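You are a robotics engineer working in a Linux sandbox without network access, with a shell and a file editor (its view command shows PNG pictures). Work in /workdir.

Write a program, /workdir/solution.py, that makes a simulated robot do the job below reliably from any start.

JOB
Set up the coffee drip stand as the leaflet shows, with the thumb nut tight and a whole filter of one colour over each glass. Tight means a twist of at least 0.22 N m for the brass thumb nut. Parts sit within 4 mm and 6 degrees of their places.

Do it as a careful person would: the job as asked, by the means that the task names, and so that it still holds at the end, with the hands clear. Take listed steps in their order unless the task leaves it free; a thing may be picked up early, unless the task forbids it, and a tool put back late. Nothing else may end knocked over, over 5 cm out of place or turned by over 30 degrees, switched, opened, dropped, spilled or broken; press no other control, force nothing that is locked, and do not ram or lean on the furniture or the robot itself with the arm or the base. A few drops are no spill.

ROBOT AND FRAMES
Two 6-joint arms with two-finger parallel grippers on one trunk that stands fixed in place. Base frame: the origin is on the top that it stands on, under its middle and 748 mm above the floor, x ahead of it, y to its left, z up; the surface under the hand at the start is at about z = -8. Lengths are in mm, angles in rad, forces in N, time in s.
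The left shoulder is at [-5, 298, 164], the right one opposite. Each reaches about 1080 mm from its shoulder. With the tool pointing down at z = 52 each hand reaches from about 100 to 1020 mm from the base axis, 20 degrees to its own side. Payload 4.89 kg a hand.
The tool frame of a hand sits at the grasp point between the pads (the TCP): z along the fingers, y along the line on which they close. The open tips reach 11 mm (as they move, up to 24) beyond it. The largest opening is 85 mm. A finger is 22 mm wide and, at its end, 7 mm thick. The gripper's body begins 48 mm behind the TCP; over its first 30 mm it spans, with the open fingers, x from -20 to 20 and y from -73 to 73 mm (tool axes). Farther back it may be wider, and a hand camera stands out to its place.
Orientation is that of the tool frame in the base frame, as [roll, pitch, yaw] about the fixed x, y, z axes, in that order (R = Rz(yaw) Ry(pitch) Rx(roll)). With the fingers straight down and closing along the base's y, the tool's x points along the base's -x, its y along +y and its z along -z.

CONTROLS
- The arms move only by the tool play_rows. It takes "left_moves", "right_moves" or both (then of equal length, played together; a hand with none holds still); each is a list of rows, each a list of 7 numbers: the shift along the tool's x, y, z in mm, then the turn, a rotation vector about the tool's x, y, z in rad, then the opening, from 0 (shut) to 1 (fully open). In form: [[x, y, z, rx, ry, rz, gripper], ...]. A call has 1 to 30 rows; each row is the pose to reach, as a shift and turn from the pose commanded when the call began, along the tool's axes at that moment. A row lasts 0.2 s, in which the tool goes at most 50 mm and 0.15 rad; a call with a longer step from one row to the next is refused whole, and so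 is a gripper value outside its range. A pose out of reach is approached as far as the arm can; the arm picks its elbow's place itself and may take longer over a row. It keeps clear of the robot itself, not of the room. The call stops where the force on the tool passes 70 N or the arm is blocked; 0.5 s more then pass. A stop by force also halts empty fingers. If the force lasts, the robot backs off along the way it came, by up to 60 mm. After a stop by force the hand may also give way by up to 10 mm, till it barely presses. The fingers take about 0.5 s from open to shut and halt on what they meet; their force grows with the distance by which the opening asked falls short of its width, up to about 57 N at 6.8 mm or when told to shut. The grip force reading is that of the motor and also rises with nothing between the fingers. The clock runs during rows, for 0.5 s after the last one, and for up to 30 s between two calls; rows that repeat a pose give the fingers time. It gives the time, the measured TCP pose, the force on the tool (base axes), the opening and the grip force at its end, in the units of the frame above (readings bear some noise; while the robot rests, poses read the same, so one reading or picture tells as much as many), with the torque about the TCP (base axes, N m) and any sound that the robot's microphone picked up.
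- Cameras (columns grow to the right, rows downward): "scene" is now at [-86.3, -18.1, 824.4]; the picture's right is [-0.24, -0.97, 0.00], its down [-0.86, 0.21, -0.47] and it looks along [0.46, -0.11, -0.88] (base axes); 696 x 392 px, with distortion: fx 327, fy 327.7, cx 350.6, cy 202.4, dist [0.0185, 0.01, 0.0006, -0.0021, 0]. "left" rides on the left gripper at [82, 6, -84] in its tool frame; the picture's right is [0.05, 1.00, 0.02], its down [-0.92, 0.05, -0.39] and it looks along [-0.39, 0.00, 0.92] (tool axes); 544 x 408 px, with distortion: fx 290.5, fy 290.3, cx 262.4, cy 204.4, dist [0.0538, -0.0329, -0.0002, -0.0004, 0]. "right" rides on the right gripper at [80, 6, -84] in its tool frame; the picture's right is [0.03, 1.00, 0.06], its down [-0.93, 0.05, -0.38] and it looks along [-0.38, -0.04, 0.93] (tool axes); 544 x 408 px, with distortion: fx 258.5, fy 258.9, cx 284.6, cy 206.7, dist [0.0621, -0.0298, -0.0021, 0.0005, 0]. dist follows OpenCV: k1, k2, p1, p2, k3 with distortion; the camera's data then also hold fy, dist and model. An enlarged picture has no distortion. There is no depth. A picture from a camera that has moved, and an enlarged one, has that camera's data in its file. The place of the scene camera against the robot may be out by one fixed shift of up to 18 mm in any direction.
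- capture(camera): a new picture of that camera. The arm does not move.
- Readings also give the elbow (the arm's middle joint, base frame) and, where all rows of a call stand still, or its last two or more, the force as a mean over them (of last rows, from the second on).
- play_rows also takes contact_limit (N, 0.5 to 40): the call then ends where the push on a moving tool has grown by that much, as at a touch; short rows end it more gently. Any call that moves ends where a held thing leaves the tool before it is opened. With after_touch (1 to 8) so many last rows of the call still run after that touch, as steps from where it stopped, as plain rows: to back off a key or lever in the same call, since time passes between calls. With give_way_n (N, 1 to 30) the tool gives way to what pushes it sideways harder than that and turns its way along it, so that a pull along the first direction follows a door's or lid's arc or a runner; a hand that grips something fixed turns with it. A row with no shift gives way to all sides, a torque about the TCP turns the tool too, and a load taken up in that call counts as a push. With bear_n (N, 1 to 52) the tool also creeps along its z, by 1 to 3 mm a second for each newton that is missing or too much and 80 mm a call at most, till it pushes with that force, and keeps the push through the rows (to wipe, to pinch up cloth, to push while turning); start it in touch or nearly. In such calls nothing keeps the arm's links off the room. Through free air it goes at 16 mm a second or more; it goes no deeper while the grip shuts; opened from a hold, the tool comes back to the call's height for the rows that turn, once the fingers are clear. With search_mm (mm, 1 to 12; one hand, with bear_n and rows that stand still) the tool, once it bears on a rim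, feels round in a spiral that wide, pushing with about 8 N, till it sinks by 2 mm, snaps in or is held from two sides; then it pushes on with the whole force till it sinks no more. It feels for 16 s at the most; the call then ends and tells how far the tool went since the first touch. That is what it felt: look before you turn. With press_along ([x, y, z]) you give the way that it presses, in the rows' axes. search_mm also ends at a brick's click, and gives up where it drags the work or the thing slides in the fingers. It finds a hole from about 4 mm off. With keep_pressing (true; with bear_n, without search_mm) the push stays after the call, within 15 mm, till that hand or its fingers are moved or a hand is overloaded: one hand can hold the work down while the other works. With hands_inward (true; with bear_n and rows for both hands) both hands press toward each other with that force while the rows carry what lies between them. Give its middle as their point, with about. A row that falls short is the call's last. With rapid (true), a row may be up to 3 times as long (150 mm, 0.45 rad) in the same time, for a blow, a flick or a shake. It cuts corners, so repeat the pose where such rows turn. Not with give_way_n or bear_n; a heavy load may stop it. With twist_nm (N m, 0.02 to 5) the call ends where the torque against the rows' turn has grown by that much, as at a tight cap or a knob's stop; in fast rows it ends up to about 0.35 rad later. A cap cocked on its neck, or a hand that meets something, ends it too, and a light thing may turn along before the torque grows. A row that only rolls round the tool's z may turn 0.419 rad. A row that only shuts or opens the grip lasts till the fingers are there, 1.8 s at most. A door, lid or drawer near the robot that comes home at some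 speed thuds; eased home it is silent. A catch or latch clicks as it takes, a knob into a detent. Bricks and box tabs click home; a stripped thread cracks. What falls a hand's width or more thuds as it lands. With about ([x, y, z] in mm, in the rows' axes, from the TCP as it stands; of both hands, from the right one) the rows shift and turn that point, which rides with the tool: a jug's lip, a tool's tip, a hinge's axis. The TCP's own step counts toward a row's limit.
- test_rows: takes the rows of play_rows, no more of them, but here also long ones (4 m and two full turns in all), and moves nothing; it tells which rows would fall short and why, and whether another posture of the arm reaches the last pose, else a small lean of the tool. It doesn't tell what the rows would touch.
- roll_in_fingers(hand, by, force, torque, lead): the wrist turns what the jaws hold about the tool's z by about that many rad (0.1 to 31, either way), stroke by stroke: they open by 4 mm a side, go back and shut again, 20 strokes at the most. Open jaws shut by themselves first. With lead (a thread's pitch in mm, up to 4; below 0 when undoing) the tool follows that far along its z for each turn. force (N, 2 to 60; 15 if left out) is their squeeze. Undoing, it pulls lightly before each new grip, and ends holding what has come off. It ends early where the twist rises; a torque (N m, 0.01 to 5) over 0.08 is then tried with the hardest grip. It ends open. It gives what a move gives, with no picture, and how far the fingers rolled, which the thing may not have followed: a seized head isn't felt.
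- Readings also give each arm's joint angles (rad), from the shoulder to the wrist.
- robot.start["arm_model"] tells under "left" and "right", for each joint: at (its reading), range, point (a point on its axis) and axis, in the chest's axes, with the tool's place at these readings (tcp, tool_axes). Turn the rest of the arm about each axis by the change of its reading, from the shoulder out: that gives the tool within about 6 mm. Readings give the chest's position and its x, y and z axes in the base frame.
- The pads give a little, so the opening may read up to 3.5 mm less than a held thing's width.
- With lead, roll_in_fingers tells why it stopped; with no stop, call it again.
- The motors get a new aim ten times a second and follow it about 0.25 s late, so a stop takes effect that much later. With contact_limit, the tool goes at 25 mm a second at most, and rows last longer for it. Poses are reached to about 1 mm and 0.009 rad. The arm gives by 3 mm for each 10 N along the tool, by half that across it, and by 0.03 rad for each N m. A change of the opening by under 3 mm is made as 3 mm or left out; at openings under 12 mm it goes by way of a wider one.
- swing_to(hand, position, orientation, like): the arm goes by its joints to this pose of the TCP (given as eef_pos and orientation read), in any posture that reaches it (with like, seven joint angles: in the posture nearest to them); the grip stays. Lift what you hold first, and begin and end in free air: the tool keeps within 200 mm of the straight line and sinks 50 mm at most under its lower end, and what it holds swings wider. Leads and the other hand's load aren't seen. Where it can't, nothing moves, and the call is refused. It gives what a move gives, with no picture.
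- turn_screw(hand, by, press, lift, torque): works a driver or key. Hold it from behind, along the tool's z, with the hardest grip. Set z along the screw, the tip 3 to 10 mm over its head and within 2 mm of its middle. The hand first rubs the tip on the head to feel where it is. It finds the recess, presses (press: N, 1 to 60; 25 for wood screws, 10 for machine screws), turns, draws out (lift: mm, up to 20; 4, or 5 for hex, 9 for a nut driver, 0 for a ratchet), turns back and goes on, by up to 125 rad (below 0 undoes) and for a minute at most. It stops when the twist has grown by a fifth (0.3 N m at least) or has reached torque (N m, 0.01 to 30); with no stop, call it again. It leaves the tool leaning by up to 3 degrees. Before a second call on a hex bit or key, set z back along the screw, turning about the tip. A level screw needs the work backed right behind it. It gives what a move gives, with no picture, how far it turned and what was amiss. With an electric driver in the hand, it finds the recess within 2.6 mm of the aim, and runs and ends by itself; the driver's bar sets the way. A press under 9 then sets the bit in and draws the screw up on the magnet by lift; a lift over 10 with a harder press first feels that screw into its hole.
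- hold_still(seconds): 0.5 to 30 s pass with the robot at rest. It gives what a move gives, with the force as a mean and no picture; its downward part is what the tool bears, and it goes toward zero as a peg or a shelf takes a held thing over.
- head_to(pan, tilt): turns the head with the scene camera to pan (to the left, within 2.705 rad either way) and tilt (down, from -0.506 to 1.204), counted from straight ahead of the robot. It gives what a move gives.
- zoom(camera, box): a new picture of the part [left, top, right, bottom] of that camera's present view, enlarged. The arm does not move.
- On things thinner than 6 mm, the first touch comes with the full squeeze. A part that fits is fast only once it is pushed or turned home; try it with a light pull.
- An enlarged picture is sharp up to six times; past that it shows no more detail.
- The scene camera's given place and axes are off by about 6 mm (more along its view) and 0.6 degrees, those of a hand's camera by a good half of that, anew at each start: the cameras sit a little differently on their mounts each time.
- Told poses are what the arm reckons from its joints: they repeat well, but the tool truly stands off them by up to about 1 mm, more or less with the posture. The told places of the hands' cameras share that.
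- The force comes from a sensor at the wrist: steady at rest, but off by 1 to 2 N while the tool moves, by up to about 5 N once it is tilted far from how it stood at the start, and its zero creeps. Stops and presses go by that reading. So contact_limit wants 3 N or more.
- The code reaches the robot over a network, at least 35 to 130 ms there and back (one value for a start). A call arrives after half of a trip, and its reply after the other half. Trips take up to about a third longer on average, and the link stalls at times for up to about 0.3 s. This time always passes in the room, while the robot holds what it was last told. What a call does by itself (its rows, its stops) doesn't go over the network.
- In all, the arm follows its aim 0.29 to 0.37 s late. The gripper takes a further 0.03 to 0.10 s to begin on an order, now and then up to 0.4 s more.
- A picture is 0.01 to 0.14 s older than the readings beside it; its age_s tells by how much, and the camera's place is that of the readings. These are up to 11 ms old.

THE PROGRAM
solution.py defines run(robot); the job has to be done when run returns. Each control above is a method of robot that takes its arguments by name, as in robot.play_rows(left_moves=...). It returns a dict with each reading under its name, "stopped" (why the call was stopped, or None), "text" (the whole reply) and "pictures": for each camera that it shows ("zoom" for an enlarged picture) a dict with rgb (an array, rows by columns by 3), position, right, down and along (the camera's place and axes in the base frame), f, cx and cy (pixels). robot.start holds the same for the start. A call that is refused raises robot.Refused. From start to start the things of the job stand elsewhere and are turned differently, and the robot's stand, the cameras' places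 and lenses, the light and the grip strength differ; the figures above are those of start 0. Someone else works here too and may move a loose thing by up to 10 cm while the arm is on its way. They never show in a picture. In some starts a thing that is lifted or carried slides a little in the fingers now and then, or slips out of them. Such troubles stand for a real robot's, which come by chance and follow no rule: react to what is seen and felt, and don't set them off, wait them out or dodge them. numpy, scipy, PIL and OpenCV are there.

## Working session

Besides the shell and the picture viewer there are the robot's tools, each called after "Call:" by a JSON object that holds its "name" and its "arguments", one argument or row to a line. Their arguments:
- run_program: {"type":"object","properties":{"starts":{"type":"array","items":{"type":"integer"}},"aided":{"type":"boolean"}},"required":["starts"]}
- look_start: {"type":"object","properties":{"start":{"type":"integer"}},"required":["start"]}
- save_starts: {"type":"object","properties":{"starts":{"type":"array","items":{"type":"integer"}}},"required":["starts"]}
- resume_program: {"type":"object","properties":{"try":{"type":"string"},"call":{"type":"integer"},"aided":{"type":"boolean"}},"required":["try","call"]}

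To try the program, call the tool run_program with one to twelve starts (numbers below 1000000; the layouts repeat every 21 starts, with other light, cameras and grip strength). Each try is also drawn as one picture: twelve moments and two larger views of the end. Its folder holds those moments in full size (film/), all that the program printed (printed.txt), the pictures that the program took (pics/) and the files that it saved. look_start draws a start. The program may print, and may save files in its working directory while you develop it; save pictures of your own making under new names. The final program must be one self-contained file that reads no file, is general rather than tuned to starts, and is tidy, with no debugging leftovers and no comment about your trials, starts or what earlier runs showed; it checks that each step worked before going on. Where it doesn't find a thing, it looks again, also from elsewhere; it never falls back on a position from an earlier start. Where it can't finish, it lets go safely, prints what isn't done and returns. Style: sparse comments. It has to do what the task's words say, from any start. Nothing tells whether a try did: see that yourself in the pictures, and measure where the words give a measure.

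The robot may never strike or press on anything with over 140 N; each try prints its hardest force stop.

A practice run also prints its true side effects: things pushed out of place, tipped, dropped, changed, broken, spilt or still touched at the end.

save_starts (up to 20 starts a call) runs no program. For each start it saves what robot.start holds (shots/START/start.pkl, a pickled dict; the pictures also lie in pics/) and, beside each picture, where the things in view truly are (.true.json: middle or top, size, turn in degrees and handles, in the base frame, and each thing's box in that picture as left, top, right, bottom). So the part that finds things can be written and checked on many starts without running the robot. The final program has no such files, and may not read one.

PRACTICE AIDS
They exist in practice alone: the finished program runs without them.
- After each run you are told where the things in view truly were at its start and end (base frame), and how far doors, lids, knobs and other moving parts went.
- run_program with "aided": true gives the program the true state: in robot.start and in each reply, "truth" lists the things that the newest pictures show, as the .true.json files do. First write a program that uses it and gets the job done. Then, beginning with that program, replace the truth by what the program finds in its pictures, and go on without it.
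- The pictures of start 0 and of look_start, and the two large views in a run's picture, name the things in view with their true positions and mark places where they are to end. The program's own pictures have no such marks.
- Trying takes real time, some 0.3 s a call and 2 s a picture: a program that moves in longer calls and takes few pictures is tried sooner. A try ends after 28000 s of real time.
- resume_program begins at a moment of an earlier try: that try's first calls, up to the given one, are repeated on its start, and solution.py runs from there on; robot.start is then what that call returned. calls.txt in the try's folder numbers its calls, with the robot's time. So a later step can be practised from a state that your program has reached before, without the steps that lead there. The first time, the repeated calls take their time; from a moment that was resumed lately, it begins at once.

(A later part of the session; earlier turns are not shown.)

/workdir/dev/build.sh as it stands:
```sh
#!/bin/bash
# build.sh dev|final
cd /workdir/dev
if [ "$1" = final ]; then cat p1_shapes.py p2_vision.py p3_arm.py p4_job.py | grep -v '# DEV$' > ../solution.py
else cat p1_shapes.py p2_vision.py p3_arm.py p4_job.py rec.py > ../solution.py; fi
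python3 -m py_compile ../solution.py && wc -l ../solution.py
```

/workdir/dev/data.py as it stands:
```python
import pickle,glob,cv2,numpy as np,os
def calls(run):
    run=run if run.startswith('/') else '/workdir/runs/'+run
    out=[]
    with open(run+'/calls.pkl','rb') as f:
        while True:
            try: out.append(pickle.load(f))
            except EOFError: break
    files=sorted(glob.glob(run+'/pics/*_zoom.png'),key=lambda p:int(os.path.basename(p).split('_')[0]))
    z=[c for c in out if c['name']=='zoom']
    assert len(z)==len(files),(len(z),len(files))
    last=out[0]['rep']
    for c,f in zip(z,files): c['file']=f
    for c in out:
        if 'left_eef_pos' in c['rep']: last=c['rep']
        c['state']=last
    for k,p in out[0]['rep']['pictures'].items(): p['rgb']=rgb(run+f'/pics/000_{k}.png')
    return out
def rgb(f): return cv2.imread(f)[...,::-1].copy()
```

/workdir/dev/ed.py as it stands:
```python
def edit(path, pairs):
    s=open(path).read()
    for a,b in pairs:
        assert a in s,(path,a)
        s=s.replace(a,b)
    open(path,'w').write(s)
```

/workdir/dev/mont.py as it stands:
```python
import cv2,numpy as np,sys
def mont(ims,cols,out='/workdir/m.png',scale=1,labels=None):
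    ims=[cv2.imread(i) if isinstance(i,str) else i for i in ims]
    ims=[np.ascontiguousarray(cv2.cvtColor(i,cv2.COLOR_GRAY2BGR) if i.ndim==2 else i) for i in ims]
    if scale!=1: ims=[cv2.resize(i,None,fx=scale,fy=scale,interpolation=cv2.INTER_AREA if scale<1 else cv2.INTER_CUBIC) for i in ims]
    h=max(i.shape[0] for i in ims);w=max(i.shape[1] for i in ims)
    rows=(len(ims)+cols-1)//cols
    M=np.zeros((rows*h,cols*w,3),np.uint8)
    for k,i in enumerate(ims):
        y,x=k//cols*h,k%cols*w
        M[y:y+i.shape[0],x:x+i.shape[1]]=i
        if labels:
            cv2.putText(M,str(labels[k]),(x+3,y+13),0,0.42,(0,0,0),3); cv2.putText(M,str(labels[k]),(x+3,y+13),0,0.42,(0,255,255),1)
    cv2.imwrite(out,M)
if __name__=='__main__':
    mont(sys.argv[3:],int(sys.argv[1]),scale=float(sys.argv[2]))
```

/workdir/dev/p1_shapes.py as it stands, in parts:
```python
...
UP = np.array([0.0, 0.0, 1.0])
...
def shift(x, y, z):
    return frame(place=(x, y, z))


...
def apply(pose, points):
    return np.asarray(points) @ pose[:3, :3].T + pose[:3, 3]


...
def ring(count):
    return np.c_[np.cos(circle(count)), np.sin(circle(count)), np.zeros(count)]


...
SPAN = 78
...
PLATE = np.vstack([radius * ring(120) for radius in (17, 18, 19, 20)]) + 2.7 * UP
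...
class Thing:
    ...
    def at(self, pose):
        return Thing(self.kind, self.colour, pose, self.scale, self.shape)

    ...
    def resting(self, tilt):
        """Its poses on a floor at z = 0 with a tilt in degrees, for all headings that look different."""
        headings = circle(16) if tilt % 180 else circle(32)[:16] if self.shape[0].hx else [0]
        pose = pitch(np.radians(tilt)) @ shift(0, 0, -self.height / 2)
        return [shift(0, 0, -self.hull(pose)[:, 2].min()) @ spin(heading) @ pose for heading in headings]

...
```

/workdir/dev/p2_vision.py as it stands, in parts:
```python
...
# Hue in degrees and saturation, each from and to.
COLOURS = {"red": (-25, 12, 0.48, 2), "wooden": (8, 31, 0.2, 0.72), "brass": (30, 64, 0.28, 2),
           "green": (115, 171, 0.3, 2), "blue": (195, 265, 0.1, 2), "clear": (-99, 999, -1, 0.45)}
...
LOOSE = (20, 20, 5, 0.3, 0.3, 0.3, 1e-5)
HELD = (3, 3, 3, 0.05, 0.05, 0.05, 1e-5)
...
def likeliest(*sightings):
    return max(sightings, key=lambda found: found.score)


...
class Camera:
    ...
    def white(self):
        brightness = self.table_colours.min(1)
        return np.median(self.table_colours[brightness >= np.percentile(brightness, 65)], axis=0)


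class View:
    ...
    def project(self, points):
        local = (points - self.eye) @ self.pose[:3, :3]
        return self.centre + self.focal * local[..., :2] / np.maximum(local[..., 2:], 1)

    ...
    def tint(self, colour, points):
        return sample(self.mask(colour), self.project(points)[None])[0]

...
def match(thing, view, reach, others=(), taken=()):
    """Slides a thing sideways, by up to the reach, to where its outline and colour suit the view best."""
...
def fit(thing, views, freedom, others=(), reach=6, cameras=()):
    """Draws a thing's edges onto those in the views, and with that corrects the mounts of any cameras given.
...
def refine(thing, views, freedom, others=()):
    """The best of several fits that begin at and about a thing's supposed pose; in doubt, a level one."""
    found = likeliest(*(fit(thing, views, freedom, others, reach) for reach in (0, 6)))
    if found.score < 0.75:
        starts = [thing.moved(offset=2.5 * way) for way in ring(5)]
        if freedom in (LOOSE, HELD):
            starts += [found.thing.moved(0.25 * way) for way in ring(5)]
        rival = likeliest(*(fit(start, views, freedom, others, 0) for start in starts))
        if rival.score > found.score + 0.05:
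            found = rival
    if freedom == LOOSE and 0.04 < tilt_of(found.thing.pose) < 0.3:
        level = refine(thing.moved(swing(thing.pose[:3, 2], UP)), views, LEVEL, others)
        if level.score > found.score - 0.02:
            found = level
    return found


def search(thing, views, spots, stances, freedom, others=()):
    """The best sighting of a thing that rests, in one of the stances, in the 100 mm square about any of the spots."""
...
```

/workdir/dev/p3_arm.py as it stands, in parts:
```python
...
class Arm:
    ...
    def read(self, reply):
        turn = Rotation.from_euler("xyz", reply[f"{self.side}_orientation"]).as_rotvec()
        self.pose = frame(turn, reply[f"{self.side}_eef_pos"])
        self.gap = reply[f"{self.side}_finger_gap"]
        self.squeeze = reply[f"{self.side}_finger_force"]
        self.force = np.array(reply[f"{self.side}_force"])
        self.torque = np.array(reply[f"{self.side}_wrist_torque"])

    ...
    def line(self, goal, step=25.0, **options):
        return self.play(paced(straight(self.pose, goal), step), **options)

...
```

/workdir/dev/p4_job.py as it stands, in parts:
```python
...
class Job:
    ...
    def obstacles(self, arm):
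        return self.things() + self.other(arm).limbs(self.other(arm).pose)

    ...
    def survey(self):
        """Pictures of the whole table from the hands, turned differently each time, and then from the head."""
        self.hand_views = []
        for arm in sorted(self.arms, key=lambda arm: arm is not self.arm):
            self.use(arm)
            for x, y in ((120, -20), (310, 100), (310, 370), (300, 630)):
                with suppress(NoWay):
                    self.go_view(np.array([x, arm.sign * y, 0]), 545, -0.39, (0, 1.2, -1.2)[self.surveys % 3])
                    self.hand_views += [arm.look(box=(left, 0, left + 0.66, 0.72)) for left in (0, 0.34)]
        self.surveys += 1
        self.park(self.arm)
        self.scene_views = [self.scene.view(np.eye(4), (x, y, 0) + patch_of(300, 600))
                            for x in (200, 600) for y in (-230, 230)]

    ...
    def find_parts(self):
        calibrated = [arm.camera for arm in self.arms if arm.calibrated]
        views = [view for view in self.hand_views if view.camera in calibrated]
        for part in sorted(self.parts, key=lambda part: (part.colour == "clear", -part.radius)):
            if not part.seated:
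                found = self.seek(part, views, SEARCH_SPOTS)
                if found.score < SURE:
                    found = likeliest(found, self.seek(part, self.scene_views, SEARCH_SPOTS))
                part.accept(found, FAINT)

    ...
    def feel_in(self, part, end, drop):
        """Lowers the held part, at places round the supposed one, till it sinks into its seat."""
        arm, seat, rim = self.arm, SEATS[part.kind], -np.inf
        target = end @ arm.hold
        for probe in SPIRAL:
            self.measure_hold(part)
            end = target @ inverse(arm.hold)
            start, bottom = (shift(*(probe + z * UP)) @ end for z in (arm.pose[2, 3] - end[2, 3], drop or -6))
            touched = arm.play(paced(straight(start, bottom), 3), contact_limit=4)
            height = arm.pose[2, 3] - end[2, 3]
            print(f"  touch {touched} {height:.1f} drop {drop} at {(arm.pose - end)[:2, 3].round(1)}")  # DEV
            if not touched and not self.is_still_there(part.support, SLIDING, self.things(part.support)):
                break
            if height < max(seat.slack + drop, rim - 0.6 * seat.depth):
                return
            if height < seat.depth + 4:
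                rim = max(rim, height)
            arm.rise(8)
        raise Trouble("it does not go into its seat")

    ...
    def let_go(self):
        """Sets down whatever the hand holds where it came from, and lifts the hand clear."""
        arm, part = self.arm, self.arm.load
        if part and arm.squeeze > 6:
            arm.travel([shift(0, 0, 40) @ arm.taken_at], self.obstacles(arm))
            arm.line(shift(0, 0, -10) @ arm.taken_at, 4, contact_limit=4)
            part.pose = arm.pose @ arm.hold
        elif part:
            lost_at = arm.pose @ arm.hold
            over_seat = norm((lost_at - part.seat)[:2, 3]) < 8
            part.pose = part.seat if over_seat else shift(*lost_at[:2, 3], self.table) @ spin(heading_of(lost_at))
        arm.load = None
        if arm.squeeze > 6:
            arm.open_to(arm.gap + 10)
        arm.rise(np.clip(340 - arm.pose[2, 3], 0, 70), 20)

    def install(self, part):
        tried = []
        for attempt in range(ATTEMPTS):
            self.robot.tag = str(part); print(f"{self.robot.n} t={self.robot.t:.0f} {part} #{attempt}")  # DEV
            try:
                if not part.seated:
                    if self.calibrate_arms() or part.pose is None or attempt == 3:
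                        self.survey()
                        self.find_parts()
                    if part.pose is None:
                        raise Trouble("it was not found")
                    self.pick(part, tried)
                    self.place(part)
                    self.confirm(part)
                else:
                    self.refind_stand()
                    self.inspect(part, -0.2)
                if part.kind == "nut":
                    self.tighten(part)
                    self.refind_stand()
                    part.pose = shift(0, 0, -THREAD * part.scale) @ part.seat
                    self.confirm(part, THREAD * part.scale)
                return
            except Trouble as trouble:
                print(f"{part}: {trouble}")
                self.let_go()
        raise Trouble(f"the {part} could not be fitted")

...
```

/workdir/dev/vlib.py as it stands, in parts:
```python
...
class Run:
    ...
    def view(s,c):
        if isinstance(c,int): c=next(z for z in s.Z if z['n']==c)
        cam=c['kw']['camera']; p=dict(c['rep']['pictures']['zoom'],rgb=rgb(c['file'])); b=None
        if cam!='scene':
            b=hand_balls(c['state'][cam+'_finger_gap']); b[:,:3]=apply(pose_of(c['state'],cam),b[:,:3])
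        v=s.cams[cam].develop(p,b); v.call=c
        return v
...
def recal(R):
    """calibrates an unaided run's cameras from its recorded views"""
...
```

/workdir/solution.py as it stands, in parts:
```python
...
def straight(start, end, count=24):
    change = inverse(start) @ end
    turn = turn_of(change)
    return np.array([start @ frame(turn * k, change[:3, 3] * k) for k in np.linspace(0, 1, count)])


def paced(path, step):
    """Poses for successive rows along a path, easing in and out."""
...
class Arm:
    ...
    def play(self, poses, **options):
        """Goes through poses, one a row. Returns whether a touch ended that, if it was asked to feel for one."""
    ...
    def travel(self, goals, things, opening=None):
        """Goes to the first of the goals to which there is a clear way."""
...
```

View /workdir/m.png

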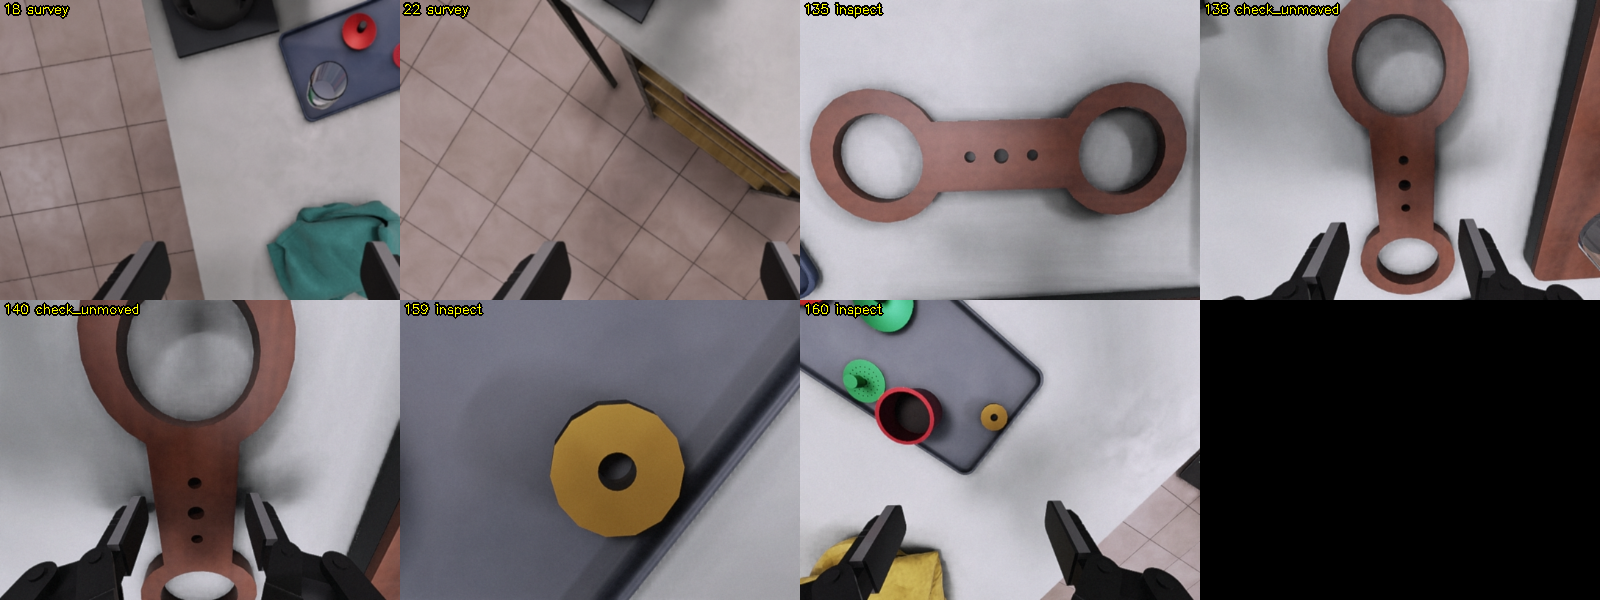

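```bash
cd /workdir/dev && cat > t_h.py <<'E'
from vlib import *
import re
runs=sorted(glob.glob('/workdir/runs/0[23][68]_*'))
runs=[d for d in runs if d.split('/')[-1][:3] in('026','036','038')]
for d in runs[int(sys.argv[1])::2]:
    R=Run(os.path.basename(d)); out=open(d+'/out.txt').read(); recal(R); line=R.name+' '
    for kind,col,pts in (('bridge','wooden',np.vstack([36*ring(40)+(s*SPAN,0,12) for s in (1,-1)])),('nut','brass',10*ring(40)+16*UP),('press','green',PLATE),('press','red',PLATE)):
        m=re.search(r'%s %s #0\n  inspect \w+ \w+ (\S+) \[(.*?)\] tilt (\d+)'%(col,kind),out)
        if not m or int(m.group(3))>40: line+='| - '; continue
        p=np.array(m.group(2).split(),float); c=next(z for z in R.Z if z['tag']==f'{col} {kind}' and 'inspect' in z['stack']); v=R.view(c)
        t=Thing(kind,col,None,R.scale); z=p[2]-t.height/2
        t=likeliest(*(match(t.at(shift(*p[:2],z)@s),v,4) for s in t.resting(0))).thing
        for _ in range(2): s,t=fit(t,[v],LOOSE)
        P=apply(t.pose,t.scale*pts)
        hsv=cv2.cvtColor(np.float32(cv2.GaussianBlur(v.rgb,(0,0),.8)/v.camera.white()),cv2.COLOR_RGB2HSV); px=v.project(P).round().astype(int); h=hsv[px[:,1],px[:,0]]; h[:,0]=(h[:,0]+60)%360-60
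        q=np.percentile(h,[5,95],axis=0)
        line+=f"| {col[:2]} h{q[0,0]:.0f}..{q[1,0]:.0f} s{q[0,1]:.2f}..{q[1,1]:.2f} n{(v.tint(col,P)<-.1).sum()} b{(v.tint('blue',P)>-.5).sum()} "
    print(line[9:],flush=True)
E
(timeout 570 python3 t_h.py 0 > o1.txt 2>&1 & timeout 570 python3 t_h.py 1; wait; cat o1.txt)
```

```text
421 | wo h6..21 s0.01..0.49 n0 b15 | br h43..46 s0.51..0.67 n0 b16 | gr h137..218 s0.32..0.73 n54 b53 | - 
424 | wo h17..21 s0.31..0.55 n0 b0 | br h42..47 s0.64..0.71 n0 b1 | gr h143..152 s0.60..0.72 n0 b0 | re h-2..0 s0.73..0.85 n0 b275 
428 | wo h9..12 s0.33..0.50 n0 b0 | br h44..47 s0.60..0.73 n0 b0 | gr h151..160 s0.57..0.69 n0 b0 | re h1..2 s0.81..0.87 n0 b0 
430 | wo h15..20 s0.32..0.58 n0 b8 | br h45..51 s0.71..0.83 n0 b0 | gr h147..157 s0.61..0.75 n0 b0 | re h1..2 s0.79..0.87 n0 b0 
432 | wo h17..20 s0.33..0.53 n0 b0 | br h37..42 s0.66..0.71 n0 b0 | gr h140..147 s0.56..0.65 n0 b211 | re h-3..-1 s0.69..0.80 n0 b439 
436 | wo h23..26 s0.44..0.64 n0 b0 | br h44..49 s0.64..0.73 n0 b40 | gr h145..148 s0.72..0.76 n0 b0 | re h7..8 s0.81..0.91 n0 b204 
426 | wo h14..17 s0.37..0.46 n0 b0 | br h49..50 s0.47..0.61 n0 b40 | gr h145..147 s0.75..0.78 n0 b0 | re h2..3 s0.81..0.90 n0 b221 
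433 | wo h16..235 s0.14..0.57 n11 b13 | br h39..45 s0.69..0.76 n0 b0 | gr h138..145 s0.64..0.74 n0 b0 | - 
437 | wo h13..18 s0.38..0.62 n0 b0 | br h38..42 s0.77..0.82 n0 b0 | gr h139..145 s0.71..0.80 n0 b0 | re h-4..-2 s0.80..0.90 n0 b20 
439 | wo h15..18 s0.41..0.53 n0 b0 | br h38..45 s0.27..0.58 n0 b27 | gr h141..146 s0.70..0.77 n0 b0 | re h-0..1 s0.79..0.86 n0 b0 
442 | wo h11..180 s0.02..0.53 n0 b23 | br h44..48 s0.66..0.81 n0 b33 | gr h142..223 s0.42..0.78 n55 b53 | re h-3..-2 s0.75..0.85 n0 b438 
1050 | wo h18..22 s0.43..0.58 n0 b0 | br h43..49 s0.60..0.73 n0 b27 | gr h133..138 s0.68..0.76 n0 b0 | re h-8..-6 s0.76..0.86 n0 b204 
1054 | wo h16..19 s0.34..0.54 n0 b0 | br h38..43 s0.67..0.72 n0 b0 | gr h146..153 s0.58..0.67 n0 b0 | re h0..2 s0.73..0.81 n0 b0 
1058 | wo h17..20 s0.41..0.59 n0 b0 | br h45..47 s0.59..0.74 n0 b0 | gr h147..155 s0.58..0.71 n0 b0 | re h-2..-0 s0.82..0.91 n0 b0 
1060 | wo h8..13 s0.26..0.48 n3 b0 | - | gr h138..142 s0.61..0.67 n0 b0 | re h-7..-6 s0.73..0.83 n0 b0 
1062 | wo h16..20 s0.32..0.54 n0 b0 | br h40..44 s0.69..0.74 n0 b0 | gr h145..151 s0.66..0.73 n0 b0 | re h0..2 s0.79..0.86 n0 b85 
1064 | wo h15..18 s0.34..0.51 n0 b0 | br h41..45 s0.64..0.69 n0 b0 | gr h144..151 s0.57..0.65 n0 b0 | re h1..2 s0.80..0.84 n0 b0 
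420 | wo h18..78 s0.03..0.64 n0 b15 | br h39..45 s0.59..0.74 n0 b40 | gr h136..142 s0.70..0.78 n0 b0 | re h-4..-2 s0.76..0.87 n0 b320 
422 | wo h16..20 s0.33..0.49 n0 b0 | br h46..50 s0.66..0.73 n0 b0 | gr h154..162 s0.57..0.68 n0 b0 | re h8..9 s0.79..0.90 n0 b0 
425 | wo h18..22 s0.37..0.56 n0 b0 | br h42..48 s0.64..0.72 n0 b17 | gr h140..146 s0.70..0.79 n0 b85 | re h-1..2 s0.73..0.84 n0 b480 
429 | wo h16..20 s0.27..0.53 n0 b0 | br h40..45 s0.65..0.72 n0 b0 | gr h138..147 s0.61..0.71 n0 b109 | re h-7..-5 s0.71..0.84 n0 b246 
431 | wo h16..18 s0.38..0.52 n0 b0 | br h45..47 s0.48..0.62 n0 b0 | gr h142..146 s0.68..0.73 n0 b0 | re h0..2 s0.70..0.81 n0 b141 
434 | wo h15..19 s0.32..0.51 n0 b0 | br h39..43 s0.69..0.75 n0 b0 | gr h141..150 s0.57..0.68 n0 b0 | re h-3..-2 s0.78..0.84 n0 b0 
423 | wo h17..23 s0.35..0.60 n0 b8 | br h45..48 s0.71..0.77 n0 b0 | gr h150..155 s0.68..0.77 n0 b0 | re h6..7 s0.84..0.93 n0 b0 
427 | wo h19..22 s0.30..0.51 n0 b1 | br h42..47 s0.60..0.72 n0 b23 | gr h143..152 s0.59..0.69 n0 b0 | re h-1..1 s0.72..0.81 n0 b6 
435 | wo h14..17 s0.37..0.55 n0 b0 | br h41..48 s0.66..0.78 n0 b40 | gr h140..146 s0.66..0.75 n0 b94 | re h-2..0 s0.74..0.86 n0 b440 
438 | wo h15..20 s0.35..0.54 n0 b0 | - | - | - 
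440 | wo h15..20 s0.23..0.48 n0 b0 | br h43..49 s0.57..0.67 n0 b0 | gr h152..169 s0.47..0.64 n0 b0 | re h6..7 s0.73..0.87 n0 b0 
463 | wo h17..109 s0.01..0.55 n0 b16 | br h49..56 s0.46..0.67 n0 b0 | gr h144..220 s0.39..0.73 n58 b56 | re h1..3 s0.68..0.79 n0 b0 
1052 | wo h21..24 s0.34..0.52 n0 b0 | br h44..48 s0.68..0.74 n0 b0 | gr h150..159 s0.63..0.76 n0 b0 | re h5..6 s0.82..0.92 n0 b0 
1055 | wo h18..23 s0.32..0.51 n0 b10 | br h41..46 s0.64..0.70 n0 b0 | gr h144..150 s0.63..0.72 n0 b0 | re h1..3 s0.73..0.83 n0 b54 
1059 | wo h18..23 s0.28..0.53 n0 b0 | br h44..48 s0.60..0.67 n0 b10 | gr h144..151 s0.60..0.70 n0 b85 | re h-2..-1 s0.72..0.82 n0 b178 
1061 | wo h22..25 s0.44..0.56 n0 b0 | br h45..50 s0.57..0.69 n0 b7 | gr h140..144 s0.65..0.70 n0 b0 | re h-0..1 s0.69..0.78 n0 b0 
1063 | wo h18..227 s0.16..0.51 n11 b12 | br h45..50 s0.67..0.76 n0 b0 | gr h145..154 s0.60..0.72 n0 b0 | - 
1068 | wo h16..21 s0.31..0.50 n0 b0 | br h43..49 s0.26..0.48 n0 b40 | gr h151..159 s0.56..0.64 n0 b0 | re h7..8 s0.77..0.85 n0 b0 
```

```bash
cd /workdir/runs && sed -n '/green press #0/,/red press #0/p' 038_start1062/out.txt | cut -c1-120; echo; python3 - <<'E'
import glob,re,numpy as np
# tilt at the first measure in feel_in (should be about 0)
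for d in sorted(glob.glob('/workdir/runs/0[23][68]_*')):
    try: L=open(d+'/out.txt').read().splitlines()
    except: continue
    for a,b in zip(L,L[1:]):
        if a.startswith('  place?') and 'measure_hold' in b and int(re.search(r'tilt (\d+)',b).group(1))>3: print(d[-10:],b)
E
cd ../dev; cat > t_e.py <<'E'
from vlib import *
ims=[];labs=[]
R=Run('038_start1062')
for c in R.Z:
    if 368<c['n']<385: ims.append(cv2.resize(cv2.imread(c['file']),(400,300))); labs.append(f"{c['n']} {c['stack'][3]}")
mont(ims,3,labels=labs)
E
python3 t_e.py
```

```text
366 t=563 green press #0
  inspect green press 0.93 [ 333.2 -177.7    8.6] tilt 0 d [-0.1 -0.5 -0.6]
  check green press 0.87 [hidden False]
  pick green press 0.90 [ 333.4 -177.8    8. ] tilt 0 d [ 0.2 -0.1 -0.6]
  check green press 0.89 [hidden False]
  grip right lean 0.00 gap -0.1 sq 34.6 F [-0.4 -0.3  0.3] pinned 0
  measure_hold? green press 0.88 [495.4 115.6 237.7] tilt 0 d [ 0.6  0.3 -0.5]
  place? green chamber 0.68 [467.7 101.2 133.7] tilt 0 d [-0.2  0.   0. ]
  measure_hold? green press 0.70 [466.6  99.3 192.5] tilt 13 d [-1.2 -2.4  2.2]
green press: the right arm refused a move: row 1 steps farther than a row can; nothing moved
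388 t=594 green press #1
  inspect green press 0.94 [ 334.  -177.8    8.5] tilt 0 d [ 0.9  2.1 -0. ]
  check green press 0.90 [hidden False]
  pick green press 0.92 [ 334.1 -177.8    8. ] tilt 0 d [ 0.1  0.  -0.5]
  check green press 0.89 [hidden False]
  grip right lean 0.00 gap -0.1 sq 34.8 F [-0.3 -0.3  0.4] pinned 0
  measure_hold? green press 0.93 [461.4 130.6 237.7] tilt 0 d [-0.2 -0.1 -1.2]
  place? green chamber 0.69 [467.8 101.  133.8] tilt 0 d [ 0.1 -0.3  0.1]
  measure_hold? green press 0.88 [467.7 100.9 190.8] tilt 1 d [ 0.2 -0.6  0.4]
  touch False 12.2 drop 12.0 at [ 0.2 -0.4]
  feel_in? green chamber 0.74 [467.9 101.1 133.7] tilt 0 d [ 0.1  0.1 -0.1]
  inspect green press 0.87 [467.  101.  137.7] tilt 0 d [-0.9 -0.1  0.4]
  sits [-0.9 -0.1  0.4] tilt 0.00
412 t=623 red press #0

6_start425   measure_hold? brass nut 0.40 LOW [381.5 132.7 160.2] tilt 4 d [-0.4 -0.1  0.4]
_start1062   measure_hold? green press 0.70 [466.6  99.3 192.5] tilt 13 d [-1.2 -2.4  2.2]
```

View /workdir/m.png

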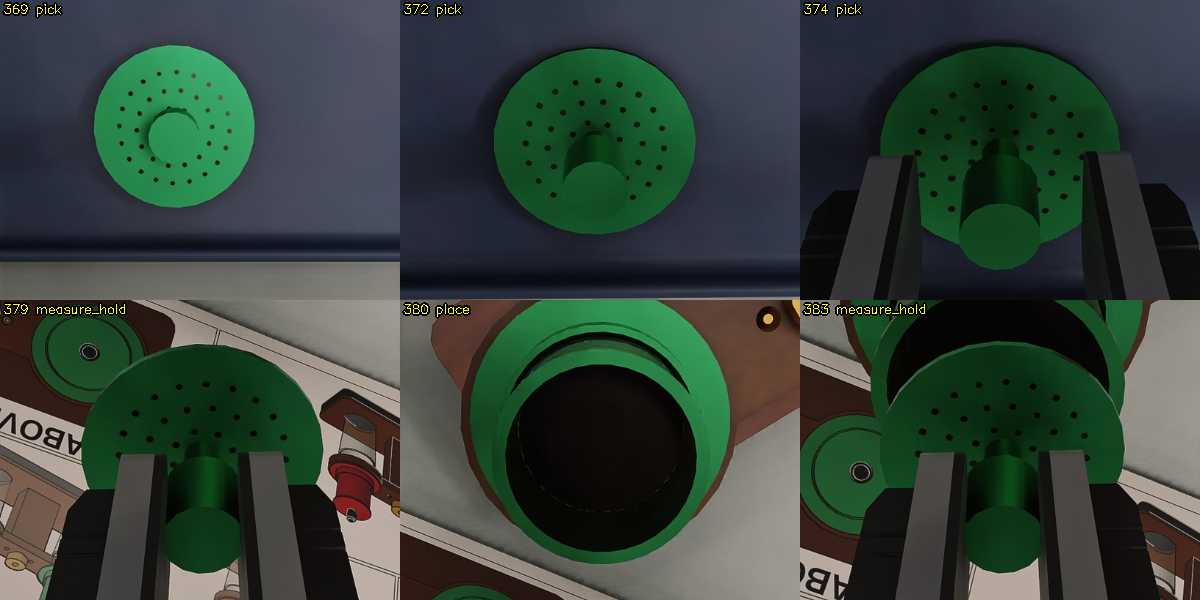

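```bash
cd /workdir/dev && python3 - <<'E'
from ed import edit
edit('p2_vision.py',[("        if freedom in (LOOSE, HELD):\n","        if freedom == LOOSE:\n"),
('"wooden": (8, 31, 0.2, 0.72)','"wooden": (3, 31, 0.2, 0.72)')])
edit('p4_job.py',[
("            touched = arm.play(paced(straight(start, bottom), 3), contact_limit=4)\n",
 "            touched = arm.play(paced(np.array([arm.pose, start, bottom]), 3), contact_limit=4)\n"),
('''            arm.travel([shift(0, 0, 40) @ arm.taken_at], self.obstacles(arm))
            arm.line(shift(0, 0, -10) @ arm.taken_at, 4, contact_limit=4)
''','''            with suppress(NoWay):
                arm.travel([shift(0, 0, 40) @ arm.taken_at], self.obstacles(arm))
            arm.line(shift(0, 0, (arm.taken_at - arm.pose)[2, 3] - 10) @ arm.pose, 4, contact_limit=4)
'''),
('''            try:
                if not part.seated:
''','''            try:
                if attempt:
                    self.let_go()
                if not part.seated:
'''),
('''                print(f"{part}: {trouble}")
                self.let_go()
''','''                print(f"{part}: {trouble}")
'''),
('''    except Trouble as trouble:
        print(f"Stopped, as {trouble}. Not done''','''    except (Trouble, robot.Refused) as trouble:
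        print(f"Stopped, as {trouble}. Not done'''),
])
E
./build.sh final; cd ..; python3 - <<'E'
import ast,re,collections
src=open('solution.py').read(); tree=ast.parse(src)
words=collections.Counter(re.findall(r'\w+',src))
for n in ast.walk(tree):
    if isinstance(n,(ast.FunctionDef,ast.ClassDef)) and words[n.name]<2: print('unused',n.name)
    if isinstance(n,ast.Name) and isinstance(n.ctx,ast.Store) and words[n.id]<2: print('unused',n.id)
    if isinstance(n,ast.alias) and words[(n.asname or n.name)]<2: print('unused',n.name)
    if isinstance(n,ast.FunctionDef):
        st={x.id for x in ast.walk(n) if isinstance(x,ast.Name) and isinstance(x.ctx,ast.Store)}|{a.arg for a in n.args.args}
        ld={x.id for x in ast.walk(n) if isinstance(x,ast.Name) and isinstance(x.ctx,ast.Load)}
        if st-ld-{'_','self'}: print(n.name,st-ld)
print(max(map(len,src.splitlines())))
E
grep -n "print\|DEV\|open(\|truth" solution.py; grep -c "^ *#" solution.py
```

```text
1529 ../solution.py
unused run
unused __str__
119
1507:                print(f"{part}: {trouble}")
1525:        print("The drip stand is set up.")
1527:        print(f"Stopped, as {trouble}. Not done: {', '.join(map(str, job.parts[done:]))}.")
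22
```

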